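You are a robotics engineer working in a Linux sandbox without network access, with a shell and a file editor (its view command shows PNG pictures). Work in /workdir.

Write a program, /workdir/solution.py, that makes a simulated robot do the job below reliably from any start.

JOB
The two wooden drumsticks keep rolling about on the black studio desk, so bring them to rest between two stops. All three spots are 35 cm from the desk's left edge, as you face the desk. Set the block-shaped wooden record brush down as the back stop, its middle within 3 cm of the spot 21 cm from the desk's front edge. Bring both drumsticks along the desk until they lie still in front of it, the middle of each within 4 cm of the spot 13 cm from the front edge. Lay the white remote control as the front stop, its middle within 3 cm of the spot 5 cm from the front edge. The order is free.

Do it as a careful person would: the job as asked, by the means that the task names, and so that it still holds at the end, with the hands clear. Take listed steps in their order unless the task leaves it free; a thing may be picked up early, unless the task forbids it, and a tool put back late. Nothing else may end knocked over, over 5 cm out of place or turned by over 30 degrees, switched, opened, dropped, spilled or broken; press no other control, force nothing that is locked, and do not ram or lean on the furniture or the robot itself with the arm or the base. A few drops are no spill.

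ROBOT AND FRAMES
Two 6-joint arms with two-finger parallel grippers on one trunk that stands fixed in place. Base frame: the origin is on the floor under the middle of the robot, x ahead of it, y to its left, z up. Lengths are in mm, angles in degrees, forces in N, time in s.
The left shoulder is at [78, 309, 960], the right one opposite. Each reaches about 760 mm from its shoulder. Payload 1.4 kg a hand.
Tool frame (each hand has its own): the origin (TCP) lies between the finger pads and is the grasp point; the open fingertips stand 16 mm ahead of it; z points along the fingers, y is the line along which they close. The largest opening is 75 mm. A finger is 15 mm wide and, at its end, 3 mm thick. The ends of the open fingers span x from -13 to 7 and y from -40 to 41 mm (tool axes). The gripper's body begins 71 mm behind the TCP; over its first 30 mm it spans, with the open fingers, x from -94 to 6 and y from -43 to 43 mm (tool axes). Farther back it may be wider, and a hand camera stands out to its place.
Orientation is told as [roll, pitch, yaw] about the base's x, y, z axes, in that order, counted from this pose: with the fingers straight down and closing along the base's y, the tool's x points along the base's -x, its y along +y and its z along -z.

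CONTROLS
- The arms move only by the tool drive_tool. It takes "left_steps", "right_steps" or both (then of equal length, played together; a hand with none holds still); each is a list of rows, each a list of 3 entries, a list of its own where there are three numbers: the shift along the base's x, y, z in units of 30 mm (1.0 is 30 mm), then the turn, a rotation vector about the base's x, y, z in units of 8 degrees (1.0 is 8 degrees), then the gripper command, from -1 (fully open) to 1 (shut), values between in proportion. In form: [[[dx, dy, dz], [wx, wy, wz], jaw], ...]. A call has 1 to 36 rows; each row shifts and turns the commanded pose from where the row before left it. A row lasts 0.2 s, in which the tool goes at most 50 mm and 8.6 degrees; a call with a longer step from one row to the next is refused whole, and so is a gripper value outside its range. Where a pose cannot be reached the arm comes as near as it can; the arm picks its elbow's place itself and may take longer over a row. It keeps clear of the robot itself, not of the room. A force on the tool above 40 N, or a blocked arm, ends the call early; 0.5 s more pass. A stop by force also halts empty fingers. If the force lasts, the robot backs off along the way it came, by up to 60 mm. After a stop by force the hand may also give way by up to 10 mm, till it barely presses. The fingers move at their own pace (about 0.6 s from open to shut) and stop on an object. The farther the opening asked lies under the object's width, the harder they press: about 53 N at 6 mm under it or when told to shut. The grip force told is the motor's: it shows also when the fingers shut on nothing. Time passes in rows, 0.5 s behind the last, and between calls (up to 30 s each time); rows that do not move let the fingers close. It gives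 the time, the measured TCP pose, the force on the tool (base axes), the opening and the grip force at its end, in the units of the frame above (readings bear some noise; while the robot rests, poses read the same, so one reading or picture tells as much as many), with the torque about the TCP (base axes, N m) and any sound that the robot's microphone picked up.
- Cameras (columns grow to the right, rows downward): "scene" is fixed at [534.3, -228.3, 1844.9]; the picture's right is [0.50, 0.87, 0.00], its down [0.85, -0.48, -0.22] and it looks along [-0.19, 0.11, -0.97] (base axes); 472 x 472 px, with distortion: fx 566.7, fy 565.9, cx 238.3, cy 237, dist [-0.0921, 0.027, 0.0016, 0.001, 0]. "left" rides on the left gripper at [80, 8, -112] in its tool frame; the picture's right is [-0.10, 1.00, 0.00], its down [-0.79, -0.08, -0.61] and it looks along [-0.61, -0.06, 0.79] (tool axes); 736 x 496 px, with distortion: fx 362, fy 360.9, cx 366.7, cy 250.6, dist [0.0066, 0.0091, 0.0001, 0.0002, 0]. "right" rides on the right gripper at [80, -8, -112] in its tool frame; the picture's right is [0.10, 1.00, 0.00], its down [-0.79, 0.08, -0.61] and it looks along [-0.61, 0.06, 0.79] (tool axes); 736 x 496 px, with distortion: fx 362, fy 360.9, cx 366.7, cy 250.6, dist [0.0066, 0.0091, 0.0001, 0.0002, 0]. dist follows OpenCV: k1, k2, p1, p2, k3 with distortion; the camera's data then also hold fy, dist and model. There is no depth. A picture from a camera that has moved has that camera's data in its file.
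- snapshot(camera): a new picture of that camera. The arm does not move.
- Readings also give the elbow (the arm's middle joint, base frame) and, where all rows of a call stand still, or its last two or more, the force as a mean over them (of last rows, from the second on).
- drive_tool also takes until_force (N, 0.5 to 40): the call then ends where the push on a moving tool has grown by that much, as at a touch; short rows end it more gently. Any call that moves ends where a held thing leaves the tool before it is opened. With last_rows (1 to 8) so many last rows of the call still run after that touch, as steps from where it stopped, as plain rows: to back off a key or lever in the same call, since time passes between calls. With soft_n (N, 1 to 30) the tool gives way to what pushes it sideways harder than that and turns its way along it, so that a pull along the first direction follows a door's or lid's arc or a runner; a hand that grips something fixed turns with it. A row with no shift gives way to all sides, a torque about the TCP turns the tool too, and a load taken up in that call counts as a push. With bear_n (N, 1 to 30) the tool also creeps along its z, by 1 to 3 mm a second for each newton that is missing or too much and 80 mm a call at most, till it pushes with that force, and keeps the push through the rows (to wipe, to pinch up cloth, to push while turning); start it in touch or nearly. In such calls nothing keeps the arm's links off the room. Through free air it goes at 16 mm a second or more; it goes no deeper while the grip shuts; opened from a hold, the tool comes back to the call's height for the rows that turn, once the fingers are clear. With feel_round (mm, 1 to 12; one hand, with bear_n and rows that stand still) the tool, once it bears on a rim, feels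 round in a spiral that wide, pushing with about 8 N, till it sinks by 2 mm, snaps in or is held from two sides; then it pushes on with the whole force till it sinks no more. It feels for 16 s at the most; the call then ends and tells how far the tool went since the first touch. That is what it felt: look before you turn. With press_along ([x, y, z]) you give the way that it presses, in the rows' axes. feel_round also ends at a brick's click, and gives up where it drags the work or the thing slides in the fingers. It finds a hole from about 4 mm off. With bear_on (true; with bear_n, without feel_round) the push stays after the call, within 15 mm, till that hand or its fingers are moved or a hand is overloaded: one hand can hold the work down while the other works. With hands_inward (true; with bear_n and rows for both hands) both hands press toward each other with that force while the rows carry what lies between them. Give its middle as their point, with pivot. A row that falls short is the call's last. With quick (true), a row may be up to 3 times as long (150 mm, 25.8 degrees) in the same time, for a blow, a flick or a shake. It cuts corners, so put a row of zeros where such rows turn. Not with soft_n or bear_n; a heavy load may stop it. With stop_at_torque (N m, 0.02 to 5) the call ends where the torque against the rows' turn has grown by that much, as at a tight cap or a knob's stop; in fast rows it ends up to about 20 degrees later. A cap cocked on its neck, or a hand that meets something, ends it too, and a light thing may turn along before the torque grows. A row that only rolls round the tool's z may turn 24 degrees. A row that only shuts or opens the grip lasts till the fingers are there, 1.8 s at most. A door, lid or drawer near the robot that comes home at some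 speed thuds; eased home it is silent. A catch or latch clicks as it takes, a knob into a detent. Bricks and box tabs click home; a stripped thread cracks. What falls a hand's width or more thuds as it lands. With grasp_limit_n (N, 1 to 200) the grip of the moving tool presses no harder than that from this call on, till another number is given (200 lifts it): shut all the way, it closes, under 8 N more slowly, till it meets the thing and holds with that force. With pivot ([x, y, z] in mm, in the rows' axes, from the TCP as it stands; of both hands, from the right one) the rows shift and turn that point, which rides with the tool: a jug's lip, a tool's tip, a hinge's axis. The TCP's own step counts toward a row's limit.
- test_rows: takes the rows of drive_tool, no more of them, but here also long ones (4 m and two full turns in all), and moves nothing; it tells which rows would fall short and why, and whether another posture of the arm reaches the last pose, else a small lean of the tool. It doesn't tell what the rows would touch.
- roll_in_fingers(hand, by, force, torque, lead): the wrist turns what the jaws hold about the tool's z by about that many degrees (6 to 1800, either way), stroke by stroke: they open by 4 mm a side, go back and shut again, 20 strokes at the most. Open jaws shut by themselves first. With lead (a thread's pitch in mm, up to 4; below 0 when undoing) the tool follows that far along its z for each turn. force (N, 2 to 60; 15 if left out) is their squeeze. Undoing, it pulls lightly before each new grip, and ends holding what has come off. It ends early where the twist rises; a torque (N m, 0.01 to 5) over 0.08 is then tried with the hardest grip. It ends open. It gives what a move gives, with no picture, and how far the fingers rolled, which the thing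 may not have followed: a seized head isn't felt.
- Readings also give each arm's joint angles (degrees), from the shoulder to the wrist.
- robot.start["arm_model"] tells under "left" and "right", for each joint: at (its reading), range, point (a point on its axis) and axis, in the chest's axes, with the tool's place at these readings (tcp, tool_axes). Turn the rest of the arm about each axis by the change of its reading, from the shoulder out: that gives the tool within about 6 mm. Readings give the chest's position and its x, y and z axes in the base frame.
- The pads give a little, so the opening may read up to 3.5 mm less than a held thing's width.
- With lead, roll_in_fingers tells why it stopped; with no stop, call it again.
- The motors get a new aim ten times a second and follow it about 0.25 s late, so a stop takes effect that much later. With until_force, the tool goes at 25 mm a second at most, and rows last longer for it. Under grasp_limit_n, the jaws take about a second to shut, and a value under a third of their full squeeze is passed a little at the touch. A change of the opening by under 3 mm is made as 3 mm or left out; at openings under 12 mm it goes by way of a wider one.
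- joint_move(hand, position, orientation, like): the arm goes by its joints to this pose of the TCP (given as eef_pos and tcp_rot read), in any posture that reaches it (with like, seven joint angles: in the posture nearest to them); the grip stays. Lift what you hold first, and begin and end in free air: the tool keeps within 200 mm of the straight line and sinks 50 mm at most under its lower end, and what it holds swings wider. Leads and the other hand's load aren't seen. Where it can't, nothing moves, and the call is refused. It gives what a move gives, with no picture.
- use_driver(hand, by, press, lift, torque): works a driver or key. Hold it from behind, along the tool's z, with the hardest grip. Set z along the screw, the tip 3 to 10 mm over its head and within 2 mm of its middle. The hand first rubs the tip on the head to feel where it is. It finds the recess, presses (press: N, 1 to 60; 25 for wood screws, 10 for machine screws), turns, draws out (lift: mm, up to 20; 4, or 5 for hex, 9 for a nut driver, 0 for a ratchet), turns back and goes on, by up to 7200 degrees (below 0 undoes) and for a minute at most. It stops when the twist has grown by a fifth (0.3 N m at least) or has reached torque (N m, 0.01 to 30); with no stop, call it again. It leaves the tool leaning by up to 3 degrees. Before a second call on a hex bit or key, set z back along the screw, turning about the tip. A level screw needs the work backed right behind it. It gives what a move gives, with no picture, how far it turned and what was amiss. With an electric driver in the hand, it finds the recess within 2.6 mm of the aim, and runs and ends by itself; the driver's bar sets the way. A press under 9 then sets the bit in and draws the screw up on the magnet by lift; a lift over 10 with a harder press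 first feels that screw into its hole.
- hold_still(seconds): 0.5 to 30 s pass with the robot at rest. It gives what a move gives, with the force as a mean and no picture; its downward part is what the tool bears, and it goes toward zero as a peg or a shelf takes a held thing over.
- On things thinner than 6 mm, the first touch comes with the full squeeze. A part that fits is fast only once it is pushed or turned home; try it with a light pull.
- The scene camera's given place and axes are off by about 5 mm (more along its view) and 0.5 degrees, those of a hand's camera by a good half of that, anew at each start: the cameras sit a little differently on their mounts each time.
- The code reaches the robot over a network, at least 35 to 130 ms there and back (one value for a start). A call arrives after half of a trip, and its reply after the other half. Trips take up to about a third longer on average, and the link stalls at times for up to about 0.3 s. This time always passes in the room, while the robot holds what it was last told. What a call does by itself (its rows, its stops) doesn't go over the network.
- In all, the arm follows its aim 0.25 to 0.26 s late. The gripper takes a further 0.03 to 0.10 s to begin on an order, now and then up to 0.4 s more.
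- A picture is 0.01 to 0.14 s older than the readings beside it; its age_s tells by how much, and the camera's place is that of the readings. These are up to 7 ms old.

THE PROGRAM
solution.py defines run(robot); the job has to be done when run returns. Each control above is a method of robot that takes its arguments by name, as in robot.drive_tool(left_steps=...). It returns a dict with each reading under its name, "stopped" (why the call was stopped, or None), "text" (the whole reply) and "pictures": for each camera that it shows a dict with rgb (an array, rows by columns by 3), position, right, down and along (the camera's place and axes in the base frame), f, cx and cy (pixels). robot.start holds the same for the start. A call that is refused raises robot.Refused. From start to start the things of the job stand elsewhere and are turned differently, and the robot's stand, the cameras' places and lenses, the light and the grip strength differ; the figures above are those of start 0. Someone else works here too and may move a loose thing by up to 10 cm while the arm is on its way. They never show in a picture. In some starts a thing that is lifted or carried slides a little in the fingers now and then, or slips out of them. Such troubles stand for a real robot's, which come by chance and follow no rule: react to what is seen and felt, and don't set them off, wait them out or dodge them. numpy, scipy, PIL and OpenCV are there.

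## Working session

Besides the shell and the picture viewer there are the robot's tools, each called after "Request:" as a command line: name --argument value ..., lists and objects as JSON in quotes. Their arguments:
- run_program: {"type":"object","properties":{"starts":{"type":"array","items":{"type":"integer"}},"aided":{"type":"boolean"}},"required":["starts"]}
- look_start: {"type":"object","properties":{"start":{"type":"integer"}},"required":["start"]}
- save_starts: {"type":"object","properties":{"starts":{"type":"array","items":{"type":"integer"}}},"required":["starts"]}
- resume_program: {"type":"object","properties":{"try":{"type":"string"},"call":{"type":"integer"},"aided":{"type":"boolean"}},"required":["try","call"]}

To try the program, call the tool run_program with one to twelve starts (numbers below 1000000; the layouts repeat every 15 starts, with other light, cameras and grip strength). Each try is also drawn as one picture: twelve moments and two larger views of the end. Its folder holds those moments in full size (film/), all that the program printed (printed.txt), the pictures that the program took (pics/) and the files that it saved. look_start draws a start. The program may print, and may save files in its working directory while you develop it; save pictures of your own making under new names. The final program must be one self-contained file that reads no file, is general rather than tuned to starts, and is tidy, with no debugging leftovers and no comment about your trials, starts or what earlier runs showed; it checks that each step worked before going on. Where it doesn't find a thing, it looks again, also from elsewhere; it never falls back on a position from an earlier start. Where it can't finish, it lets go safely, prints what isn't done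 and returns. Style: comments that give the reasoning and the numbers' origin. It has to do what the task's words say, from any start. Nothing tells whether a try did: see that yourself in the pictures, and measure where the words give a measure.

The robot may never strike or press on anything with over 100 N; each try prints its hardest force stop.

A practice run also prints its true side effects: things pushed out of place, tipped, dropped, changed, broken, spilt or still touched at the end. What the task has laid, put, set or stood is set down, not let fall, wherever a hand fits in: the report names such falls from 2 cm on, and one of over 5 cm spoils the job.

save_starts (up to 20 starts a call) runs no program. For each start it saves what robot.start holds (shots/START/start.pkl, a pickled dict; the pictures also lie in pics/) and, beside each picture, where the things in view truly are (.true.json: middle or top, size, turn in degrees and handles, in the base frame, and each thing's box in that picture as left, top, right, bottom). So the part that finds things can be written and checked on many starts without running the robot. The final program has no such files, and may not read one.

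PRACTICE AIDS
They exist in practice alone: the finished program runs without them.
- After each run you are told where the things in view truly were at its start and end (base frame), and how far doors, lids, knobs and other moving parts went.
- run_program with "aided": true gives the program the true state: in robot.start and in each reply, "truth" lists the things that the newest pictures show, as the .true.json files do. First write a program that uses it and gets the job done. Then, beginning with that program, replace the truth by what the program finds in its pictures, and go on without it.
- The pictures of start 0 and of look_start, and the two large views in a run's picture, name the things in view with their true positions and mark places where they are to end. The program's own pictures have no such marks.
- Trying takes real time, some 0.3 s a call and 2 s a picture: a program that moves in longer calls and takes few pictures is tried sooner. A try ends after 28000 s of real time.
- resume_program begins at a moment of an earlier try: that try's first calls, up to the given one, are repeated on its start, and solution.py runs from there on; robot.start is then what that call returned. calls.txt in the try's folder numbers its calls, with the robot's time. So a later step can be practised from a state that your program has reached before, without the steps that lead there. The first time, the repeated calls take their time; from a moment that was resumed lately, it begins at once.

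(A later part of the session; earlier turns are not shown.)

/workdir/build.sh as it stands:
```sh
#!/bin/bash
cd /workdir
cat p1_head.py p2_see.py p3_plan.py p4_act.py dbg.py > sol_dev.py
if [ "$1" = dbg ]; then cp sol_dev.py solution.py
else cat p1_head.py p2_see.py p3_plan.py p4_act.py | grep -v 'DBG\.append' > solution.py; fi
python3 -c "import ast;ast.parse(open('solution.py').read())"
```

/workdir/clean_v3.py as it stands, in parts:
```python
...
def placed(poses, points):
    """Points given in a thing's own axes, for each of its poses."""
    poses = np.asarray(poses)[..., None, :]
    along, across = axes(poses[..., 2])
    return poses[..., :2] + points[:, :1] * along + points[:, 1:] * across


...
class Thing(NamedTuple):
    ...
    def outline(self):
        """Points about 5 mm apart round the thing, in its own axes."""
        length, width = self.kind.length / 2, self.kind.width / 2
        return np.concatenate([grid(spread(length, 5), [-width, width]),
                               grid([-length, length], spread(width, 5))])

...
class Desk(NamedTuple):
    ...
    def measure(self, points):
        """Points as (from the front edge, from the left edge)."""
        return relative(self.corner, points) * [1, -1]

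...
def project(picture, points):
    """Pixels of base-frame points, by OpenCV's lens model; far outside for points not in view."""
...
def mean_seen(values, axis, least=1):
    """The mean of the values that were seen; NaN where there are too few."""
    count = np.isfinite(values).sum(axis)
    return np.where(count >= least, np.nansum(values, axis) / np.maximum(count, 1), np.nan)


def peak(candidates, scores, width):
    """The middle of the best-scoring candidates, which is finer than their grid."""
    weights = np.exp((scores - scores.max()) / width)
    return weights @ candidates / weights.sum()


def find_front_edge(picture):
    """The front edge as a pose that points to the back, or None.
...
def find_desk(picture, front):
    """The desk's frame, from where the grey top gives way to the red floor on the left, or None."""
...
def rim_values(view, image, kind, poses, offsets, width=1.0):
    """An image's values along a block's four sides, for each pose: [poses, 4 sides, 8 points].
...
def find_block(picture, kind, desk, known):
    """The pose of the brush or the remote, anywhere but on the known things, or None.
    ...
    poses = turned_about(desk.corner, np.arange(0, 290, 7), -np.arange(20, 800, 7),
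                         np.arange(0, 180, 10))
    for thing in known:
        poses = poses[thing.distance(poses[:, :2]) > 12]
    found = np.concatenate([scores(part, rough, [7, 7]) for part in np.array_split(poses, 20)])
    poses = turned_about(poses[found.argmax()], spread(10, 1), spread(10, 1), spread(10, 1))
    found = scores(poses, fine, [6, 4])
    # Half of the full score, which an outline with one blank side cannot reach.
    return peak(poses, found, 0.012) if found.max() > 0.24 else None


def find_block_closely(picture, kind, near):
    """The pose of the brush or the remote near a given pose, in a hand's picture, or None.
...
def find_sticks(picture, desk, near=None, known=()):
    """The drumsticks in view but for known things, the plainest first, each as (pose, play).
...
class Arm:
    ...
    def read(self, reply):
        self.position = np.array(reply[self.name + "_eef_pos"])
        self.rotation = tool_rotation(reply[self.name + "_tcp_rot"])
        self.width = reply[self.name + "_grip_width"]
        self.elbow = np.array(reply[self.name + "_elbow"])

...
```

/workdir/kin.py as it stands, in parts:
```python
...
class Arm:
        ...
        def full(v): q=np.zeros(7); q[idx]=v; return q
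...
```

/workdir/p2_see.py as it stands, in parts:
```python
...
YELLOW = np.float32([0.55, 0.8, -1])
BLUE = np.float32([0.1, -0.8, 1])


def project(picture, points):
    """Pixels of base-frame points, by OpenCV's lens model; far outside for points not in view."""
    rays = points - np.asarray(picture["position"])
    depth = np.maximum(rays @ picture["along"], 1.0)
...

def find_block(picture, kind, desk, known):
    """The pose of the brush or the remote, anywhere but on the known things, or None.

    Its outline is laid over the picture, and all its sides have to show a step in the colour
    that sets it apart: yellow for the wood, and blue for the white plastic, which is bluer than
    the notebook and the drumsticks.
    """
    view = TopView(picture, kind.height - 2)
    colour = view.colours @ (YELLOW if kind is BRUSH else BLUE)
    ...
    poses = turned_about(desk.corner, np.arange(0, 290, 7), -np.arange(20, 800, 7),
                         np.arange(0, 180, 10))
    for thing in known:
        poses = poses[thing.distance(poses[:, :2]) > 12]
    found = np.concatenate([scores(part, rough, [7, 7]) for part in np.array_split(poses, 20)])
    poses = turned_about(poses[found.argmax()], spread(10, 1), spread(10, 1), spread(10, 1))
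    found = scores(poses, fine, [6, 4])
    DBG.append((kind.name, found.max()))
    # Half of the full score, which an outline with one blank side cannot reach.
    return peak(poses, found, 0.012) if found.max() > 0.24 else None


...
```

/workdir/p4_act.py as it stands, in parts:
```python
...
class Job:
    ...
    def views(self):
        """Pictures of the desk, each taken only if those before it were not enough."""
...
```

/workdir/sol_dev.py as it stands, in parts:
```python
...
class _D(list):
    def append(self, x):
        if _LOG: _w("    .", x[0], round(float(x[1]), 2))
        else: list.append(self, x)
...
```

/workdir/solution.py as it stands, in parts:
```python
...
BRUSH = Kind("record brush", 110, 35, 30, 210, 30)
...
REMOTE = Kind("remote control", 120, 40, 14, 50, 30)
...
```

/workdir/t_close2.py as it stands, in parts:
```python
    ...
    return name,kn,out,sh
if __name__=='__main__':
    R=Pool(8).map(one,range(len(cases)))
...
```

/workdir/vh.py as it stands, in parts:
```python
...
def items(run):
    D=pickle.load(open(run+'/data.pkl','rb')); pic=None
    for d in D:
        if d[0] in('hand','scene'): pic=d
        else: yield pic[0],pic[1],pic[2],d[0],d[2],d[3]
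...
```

View /tmp/m2.png

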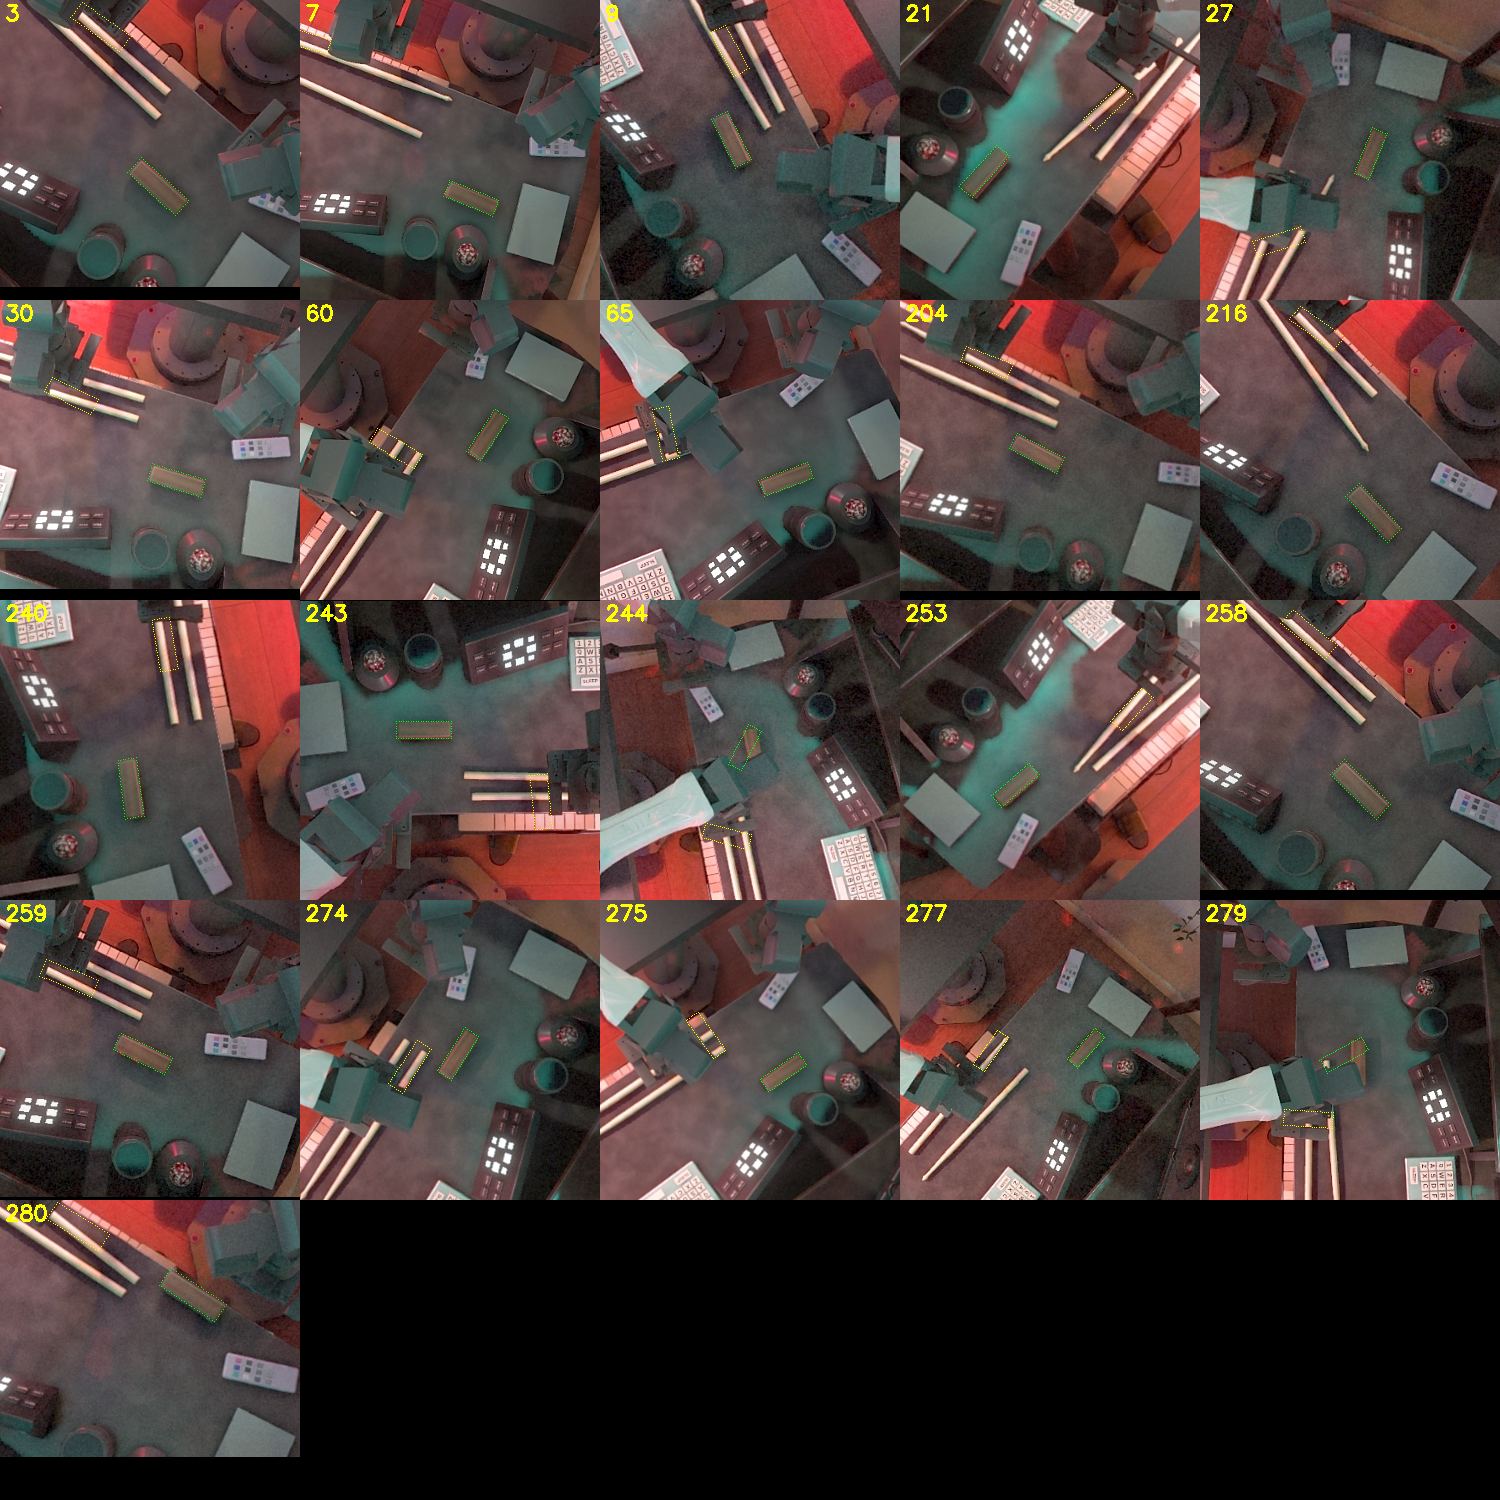

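```bash
cd /workdir && cat > /tmp/margin3.py <<'E'
import os
os.environ['OMP_NUM_THREADS']='1'; os.environ['OPENBLAS_NUM_THREADS']='1'
import sys, json, glob, re, numpy as np, cv2, pickle, warnings
warnings.simplefilter('ignore')
cv2.setNumThreads(1)
sys.dont_write_bytecode=True
from PIL import Image
import types
src=open('/workdir/clean_v3.py').read().replace("return peak(poses, found, 0.012) if found.max() > 0.24 else None","""b=peak(poses, found, 0.012)
    i,o=rim_values(view, fine, kind, b[None], np.outer([-1, 1], [6,4]))
    return b, found.max(), mean_seen((i-o)[0],1)""")
S=types.ModuleType('S'); sys.modules['S']=S; exec(src,S.__dict__)
def load(p):
    d=json.load(open(p[:-4]+'.json')); d={k:(np.array(v) if isinstance(v,list) else v) for k,v in d.items()}
    d['rgb']=np.array(Image.open(p).convert('RGB')); return d
def one(D):
    ps=sorted(glob.glob(D+'/pics/*_scene.png'))
    if len(ps)<8: return D,None
    p=load(ps[1]); fr=S.find_front_edge(p); desk=S.find_desk(p,fr) if fr is not None else None
    if desk is None: return D,None
    out=[]
    for q in (ps[2],ps[-1]):
        p=load(q)
        r,rs,_=S.find_block(p,S.REMOTE,desk,[]); R=S.Thing(S.REMOTE,r)
        st=[S.Thing(S.STICK,x) for x,pl in S.find_sticks(p,desk,known=[R]) if pl<15][:2]
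        b,bs,sides=S.find_block(p,S.BRUSH,desk,[R,*st]); B=S.Thing(S.BRUSH,b)
        b2,bs2,_=S.find_block(p,S.BRUSH,desk,[R,B,*st])
        out.append((len(st),bs,bs2,b,desk.measure(b2[:2]),sides))
    return D,out
if __name__=='__main__':
    from multiprocessing import Pool
    Ds=sorted(glob.glob('/workdir/runs/01[0-3]_start*')+glob.glob('/workdir/runs/02[0-9]_start*'))
    with Pool(2) as P:
        for D,out in P.imap(one,Ds):
            if out is None: continue
            n=int(D.split('start')[1])
            print(n,n%15,' | '.join(f"{a} B {c:.2f}/{d:.2f} at {np.round(b2).astype(int)}" for a,c,d,b,b2,sd in out),np.round(out[-1][5],2) if out[-1][1]<.33 else '',flush=True)
E
timeout 570 python3 /tmp/margin3.py
```

```text
120 0 2 B 0.39/0.12 at [ 97 565] | 2 B 0.42/0.15 at [173 283] 
121 1 2 B 0.38/0.18 at [  6 531] | 2 B 0.37/0.17 at [177 406] 
122 2 2 B 0.41/0.17 at [272 647] | 2 B 0.42/0.18 at [272 647] 
123 3 2 B 0.40/0.23 at [ 0 72] | 2 B 0.41/0.18 at [271 644] 
124 4 2 B 0.45/0.17 at [113 405] | 2 B 0.40/0.14 at [176 410] 
125 5 2 B 0.37/0.13 at [119 599] | 2 B 0.41/0.14 at [174 281] 
126 6 2 B 0.42/0.16 at [ 60 479] | 2 B 0.39/0.16 at [177 405] 
127 7 2 B 0.33/0.13 at [ 69 637] | 2 B 0.29/0.17 at [173 363] [0.35 0.32 0.26 0.33]
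128 8 2 B 0.40/0.15 at [111 425] | 2 B 0.38/0.18 at [176 403] 
129 9 2 B 0.38/0.14 at [ 59 551] | 2 B 0.38/0.17 at [177 406] 
130 10 2 B 0.31/0.16 at [  6 503] | 2 B 0.31/0.14 at [176 287] [0.33 0.49 0.37 0.27]
131 11 2 B 0.39/0.14 at [126 678] | 2 B 0.38/0.13 at [ 22 283] 
132 12 2 B 0.32/0.17 at [ 62 504] | 2 B 0.35/0.15 at [126 369] 
133 13 2 B 0.41/0.13 at [ 59 541] | 2 B 0.40/0.15 at [ 10 375] 
134 14 2 B 0.44/0.16 at [ 82 349] | 2 B 0.41/0.17 at [177 408] 
138 3 2 B 0.37/0.17 at [271 679] | 2 B 0.38/0.18 at [176 396] 
140 5 2 B 0.36/0.24 at [268 645] | 2 B 0.40/0.24 at [269 643] 
141 6 2 B 0.45/0.19 at [285 207] | 2 B 0.45/0.22 at [173 408] 
155 5 2 B 0.35/0.17 at [271 645] | 2 B 0.40/0.17 at [271 645] 
156 6 2 B 0.38/0.14 at [ 54 554] | 2 B 0.39/0.16 at [197 414] 
157 7 2 B 0.35/0.13 at [ 69 631] | 2 B 0.32/0.16 at [179 402] [0.33 0.35 0.31 0.34]
171 6 2 B 0.43/0.15 at [ 58 499] | 2 B 0.41/0.18 at [175 405] 
172 7 2 B 0.37/0.16 at [ 74 420] | 2 B 0.30/0.14 at [173 283] [0.33 0.5  0.34 0.25]
176 11 2 B 0.43/0.15 at [ 61 560] | 2 B 0.40/0.23 at [ 82 488] 
187 7 2 B 0.36/0.15 at [ 75 419] | 2 B 0.34/0.17 at [200 412] 
190 10 2 B 0.28/0.18 at [  7 372] | 2 B 0.25/0.14 at [198 411] [0.3  0.54 0.25 0.2 ]
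192 12 2 B 0.37/0.17 at [ 71 432] | 2 B 0.36/0.15 at [175 399] 
214 4 2 B 0.38/0.17 at [271 733] | 2 B 0.37/0.16 at [273 733] 
266 11 2 B 0.45/0.14 at [ 33 385] | 2 B 0.43/0.18 at [162 411] 
280 10 2 B 0.30/0.20 at [272 612] | 2 B 0.29/0.19 at [265 601] [0.34 0.46 0.4  0.23]
301 1 2 B 0.40/0.15 at [  0 536] | 2 B 0.41/0.18 at [169 406] 
308 8 2 B 0.42/0.14 at [124 600] | 2 B 0.41/0.19 at [178 400] 
1005 0 2 B 0.40/0.14 at [ 53 565] | 2 B 0.39/0.14 at [176 282] 
1006 1 2 B 0.34/0.19 at [272 641] | 2 B 0.37/0.20 at [272 642] 
1007 2 2 B 0.34/0.15 at [ 69 489] | 2 B 0.35/0.17 at [167 406] 
1008 3 2 B 0.39/0.24 at [ 0 72] | 2 B 0.42/0.19 at [268 641] 
1009 4 2 B 0.43/0.16 at [125 575] | 2 B 0.39/0.13 at [243  70] 
1010 5 2 B 0.28/0.14 at [ 55 459] | 2 B 0.37/0.18 at [171 407] 
1011 6 2 B 0.41/0.15 at [ 58 469] | 2 B 0.40/0.19 at [171 404] 
1012 7 2 B 0.35/0.14 at [ 71 488] | 2 B 0.32/0.12 at [195 415] [0.3  0.44 0.31 0.32]
1005 0 2 B 0.40/0.14 at [ 53 565] | 2 B 0.42/0.17 at [176 409] 
315 0 2 B 0.41/0.13 at [ 53 553] | 2 B 0.41/0.15 at [176 289] 
319 4 2 B 0.42/0.17 at [110 385] | 2 B 0.40/0.18 at [158 314] 
1013 8 2 B 0.42/0.15 at [124 588] | 2 B 0.39/0.17 at [177 403] 
1014 9 2 B 0.40/0.12 at [ 57 546] | 2 B 0.41/0.17 at [176 411] 
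1015 10 2 B 0.27/0.19 at [ 11 374] | 2 B 0.25/0.15 at [177 346] [0.27 0.48 0.36 0.19]
1016 11 2 B 0.38/0.16 at [ 40 516] | 2 B 0.41/0.18 at [150 314] 
1017 12 2 B 0.38/0.19 at [293 191] | 2 B 0.37/0.19 at [293 191] 
1018 13 2 B 0.42/0.20 at [284 314] | 2 B 0.45/0.19 at [  8 376] 
1019 14 2 B 0.44/0.15 at [271 644] | 2 B 0.42/0.16 at [272 644] 
1020 0 2 B 0.40/0.14 at [275 637] | 2 B 0.41/0.17 at [294 637] 
1018 13 2 B 0.45/0.20 at [166 407] | 2 B 0.44/0.20 at [165 406] 
323 8 2 B 0.41/0.16 at [115 399] | 2 B 0.41/0.16 at [171 407] 
326 11 2 B 0.38/0.15 at [288 236] | 2 B 0.39/0.21 at [163 291] 
327 12 2 B 0.33/0.16 at [272 603] | 2 B 0.33/0.17 at [282 640] [0.35 0.63 0.3  0.3 ]
328 13 2 B 0.40/0.15 at [139 587] | 2 B 0.39/0.15 at [ 69 290] 
1021 1 2 B 0.39/0.15 at [122 602] | 2 B 0.41/0.19 at [172 406] 
1022 2 2 B 0.36/0.17 at [ 66 475] | 2 B 0.35/0.17 at [175 412] 
1023 3 2 B 0.40/0.19 at [-1 70] | 2 B 0.40/0.18 at [171 402] 
1024 4 2 B 0.45/0.17 at [126 581] | 2 B 0.41/0.17 at [176 409] 
1025 5 2 B 0.35/0.13 at [238 242] | 2 B 0.40/0.14 at [174 281] 
1026 6 2 B 0.36/0.15 at [ 57 496] | 2 B 0.37/0.18 at [174 405] 
1027 7 2 B 0.43/0.15 at [ 70 546] | 2 B 0.35/0.18 at [176 356] 
1028 8 2 B 0.41/0.13 at [123 597] | 2 B 0.43/0.19 at [171 406] 
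1029 9 2 B 0.39/0.14 at [ 59 566] | 2 B 0.41/0.15 at [ 76 282] 
1030 10 2 B 0.25/0.15 at [ 11 376] | 2 B 0.25/0.18 at [180 360] [0.21 0.47 0.28 0.21]
1031 11 2 B 0.33/0.14 at [ 46 512] | 2 B 0.36/0.16 at [169 407] 
1032 12 2 B 0.36/0.18 at [ 70 429] | 2 B 0.33/0.17 at [175 395] [0.39 0.41 0.34 0.29]
1033 13 2 B 0.38/0.13 at [ 57 481] | 2 B 0.38/0.17 at [  8 406] 
1034 14 2 B 0.36/0.15 at [149 428] | 2 B 0.39/0.19 at [175 407] 
1035 0 2 B 0.41/0.12 at [ 53 483] | 2 B 0.39/0.16 at [176 409] 
```

```bash
cd /workdir && cat > /tmp/retry3.py <<'E'
import sys, json, glob, os, numpy as np, cv2
sys.path.insert(0,'/workdir'); sys.dont_write_bytecode=True
import clean_v3 as S
from PIL import Image
def load(p):
    d=json.load(open(p[:-4]+'.json')); d={k:(np.array(v) if isinstance(v,list) else v) for k,v in d.items()}
    d['rgb']=np.array(Image.open(p).convert('RGB')); return d
D='runs/029_start1035/pics/'
f=lambda q: None if q is None else (round(q[0]),round(q[1]),round(np.degrees(q[2])%180))
tiles=[]
near=np.array([403,93,np.pi/2])
for n in ['131_left','137_right']:
    p=load(D+n+'.png')
    b=S.find_block_closely(p,S.REMOTE,near)
    print(n,f(b),p['position'])
    im=(255*(p['rgb']/255.)**0.7).astype(np.uint8).copy()
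    for q,col in ((b,(0,255,0)),(near,(255,255,0))):
        pts=S.placed(q,S.Thing(S.REMOTE,q).outline()); px=S.project(p,np.column_stack([pts,np.full(len(pts),790.)]))
        for u in px: cv2.circle(im,tuple(int(x) for x in u),2,col,-1)
    cv2.putText(im,n,(5,20),0,0.7,(255,255,0),2); tiles.append(im)
Image.fromarray(np.hstack(tiles)).save('/tmp/r1035.png')
E
python3 /tmp/retry3.py; grep -n "def survey" -A18 p4_act.py
```

```text
131_left (403, 54, 88) [403.5 227.6 932.7]
137_right (407, 96, 93) [405.8 -63.5 910.4]
193:    def survey(self):
194-        """The things that can be found, in the job's order: brush, sticks from the back, remote."""
195-        blocks, sticks = {}, []
196-        for picture in self.views():
197-            for kind in (REMOTE, BRUSH):      # in this order, since the remote could pass for both
198-                if kind not in blocks:
199-                    pose = find_block(picture, kind, self.desk, blocks.values())
200-                    if pose is not None:
201-                        blocks[kind] = Thing(kind, pose)
202-            found = find_sticks(picture, self.desk, known=blocks.values())
203-            sticks = max(sticks, [pose for pose, play in found if play < 15][:2], key=len)
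204-            if len(sticks) == 2 and len(blocks) == 2:
205-                break
206-        things = [*blocks.values(), *(Thing(STICK, pose) for pose in sticks)]
207-        things.sort(key=lambda thing: (-thing.kind.from_front, -thing.pose[0]))
208-        self.things = [Thing(kind, np.array([*pose[:2], pose[2] % np.pi])) for kind, pose in things]
209-        return self.things
210-
211-    def look_closely(self, arm, move, offset):
```

View /tmp/r1035.png

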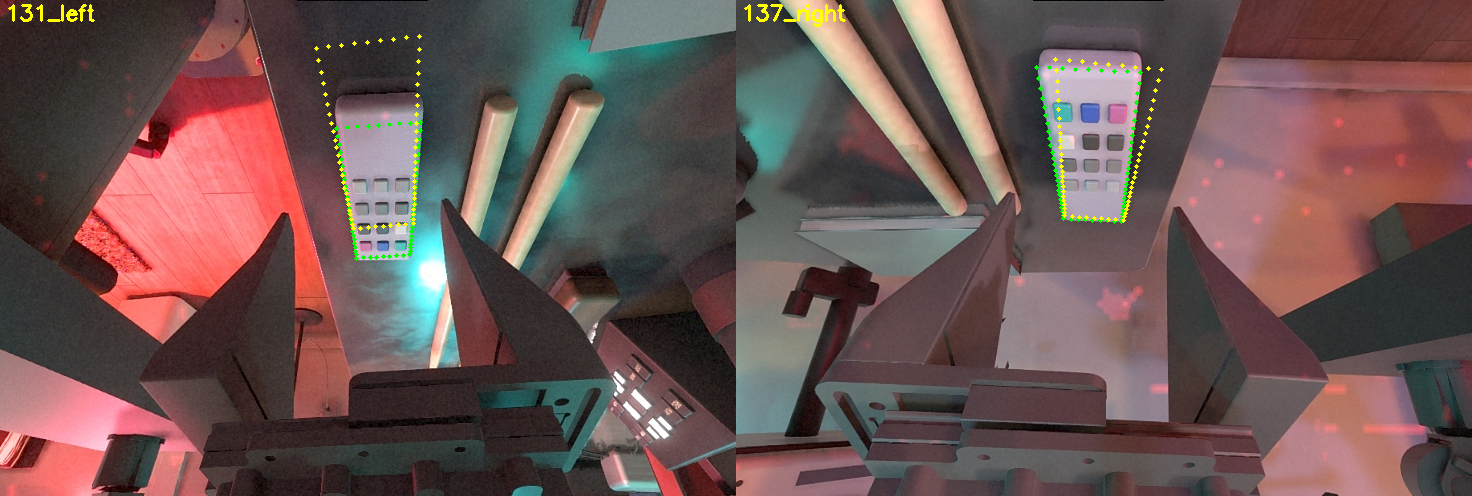

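```bash
cd /workdir && python3 - <<'E'
p=open('p2_see.py').read()
p=p.replace('''BLUE = np.float32([0.1, -0.8, 1])
''','''BLUE = np.float32([0.1, -0.8, 1])

# Scores of a block's outline.  Plain is half of the full score, which an outline with one blank
# side cannot reach.  Faint is what the lamps' sheen on the brush may leave of it.
PLAIN, FAINT = 0.24, 0.19
''')
p=p.replace("def find_block(picture, kind, desk, known):","def find_block(picture, kind, desk, known, least=PLAIN):")
p=p.replace('''    # Half of the full score, which an outline with one blank side cannot reach.
    return peak(poses, found, 0.012) if found.max() > 0.24 else None''','''    return peak(poses, found, 0.012) if found.max() > least else None''')
open('p2_see.py','w').write(p)
p=open('p4_act.py').read()
p=p.replace('''        for picture in self.views():
            for kind in (REMOTE, BRUSH):      # in this order, since the remote could pass for both
                if kind not in blocks:
                    pose = find_block(picture, kind, self.desk, blocks.values())
''','''        for look, picture in enumerate(self.views()):
            for kind in (REMOTE, BRUSH):      # in this order, since the remote could pass for both
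                if kind not in blocks:
                    # The scene camera sees the whole desk, so at its second look a faint brush
                    # will do: a hand's slanted view from afar would place it less well.
                    least = FAINT if kind is BRUSH and look == 1 else PLAIN
                    pose = find_block(picture, kind, self.desk, blocks.values(), least)
''')
open('p4_act.py','w').write(p)
E
./build.sh; diff clean_v3.py solution.py; awk 'length>100' solution.py; cp solution.py clean_v4.py; md5sum solution.py
cat > /tmp/chk.py <<'E'
import sys, json, numpy as np
sys.path.insert(0,'/workdir'); sys.dont_write_bytecode=True
import solution as S
from PIL import Image
def load(p):
    d=json.load(open(p[:-4]+'.json')); d={k:(np.array(v) if isinstance(v,list) else v) for k,v in d.items()}
    d['rgb']=np.array(Image.open(p).convert('RGB')); return d
D='runs/029_start1030/pics/'
p=load(D+'003_scene.png'); desk=S.find_desk(p,S.find_front_edge(p))
for n in ('150','152','161','163'):
    p=load(D+n+'_scene.png'); r=S.Thing(S.REMOTE,S.find_block(p,S.REMOTE,desk,[]))
    print(n,S.find_block(p,S.BRUSH,desk,[r]),S.find_block(p,S.BRUSH,desk,[r],S.FAINT))
E
python3 /tmp/chk.py
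```

```text
117a118,121
> # Scores of a block's outline.  Plain is half of the full score, which an outline with one blank
> # side cannot reach.  Faint is what the lamps' sheen on the brush may leave of it.
> PLAIN, FAINT = 0.24, 0.19
> 
260c264
< def find_block(picture, kind, desk, known):
---
> def find_block(picture, kind, desk, known, least=PLAIN):
287,288c291
<     # Half of the full score, which an outline with one blank side cannot reach.
<     return peak(poses, found, 0.012) if found.max() > 0.24 else None
---
>     return peak(poses, found, 0.012) if found.max() > least else None
835c838
<         for picture in self.views():
---
>         for look, picture in enumerate(self.views()):
838c841,844
<                     pose = find_block(picture, kind, self.desk, blocks.values())
---
>                     # The scene camera sees the whole desk, so at its second look a faint brush
>                     # will do: a hand's slanted view from afar would place it less well.
>                     least = FAINT if kind is BRUSH and look == 1 else PLAIN
>                     pose = find_block(picture, kind, self.desk, blocks.values(), least)
770a564eb3266912fa075eaf023c9335  solution.py
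150 None [ 551.85627221 -104.67213668    1.5192169 ]
152 None [ 551.84010577 -104.92158097    1.5190567 ]
161 None [ 552.04479934 -104.57062279    1.51902891]
163 None [ 551.89679498 -104.54800983    1.5188319 ]
```

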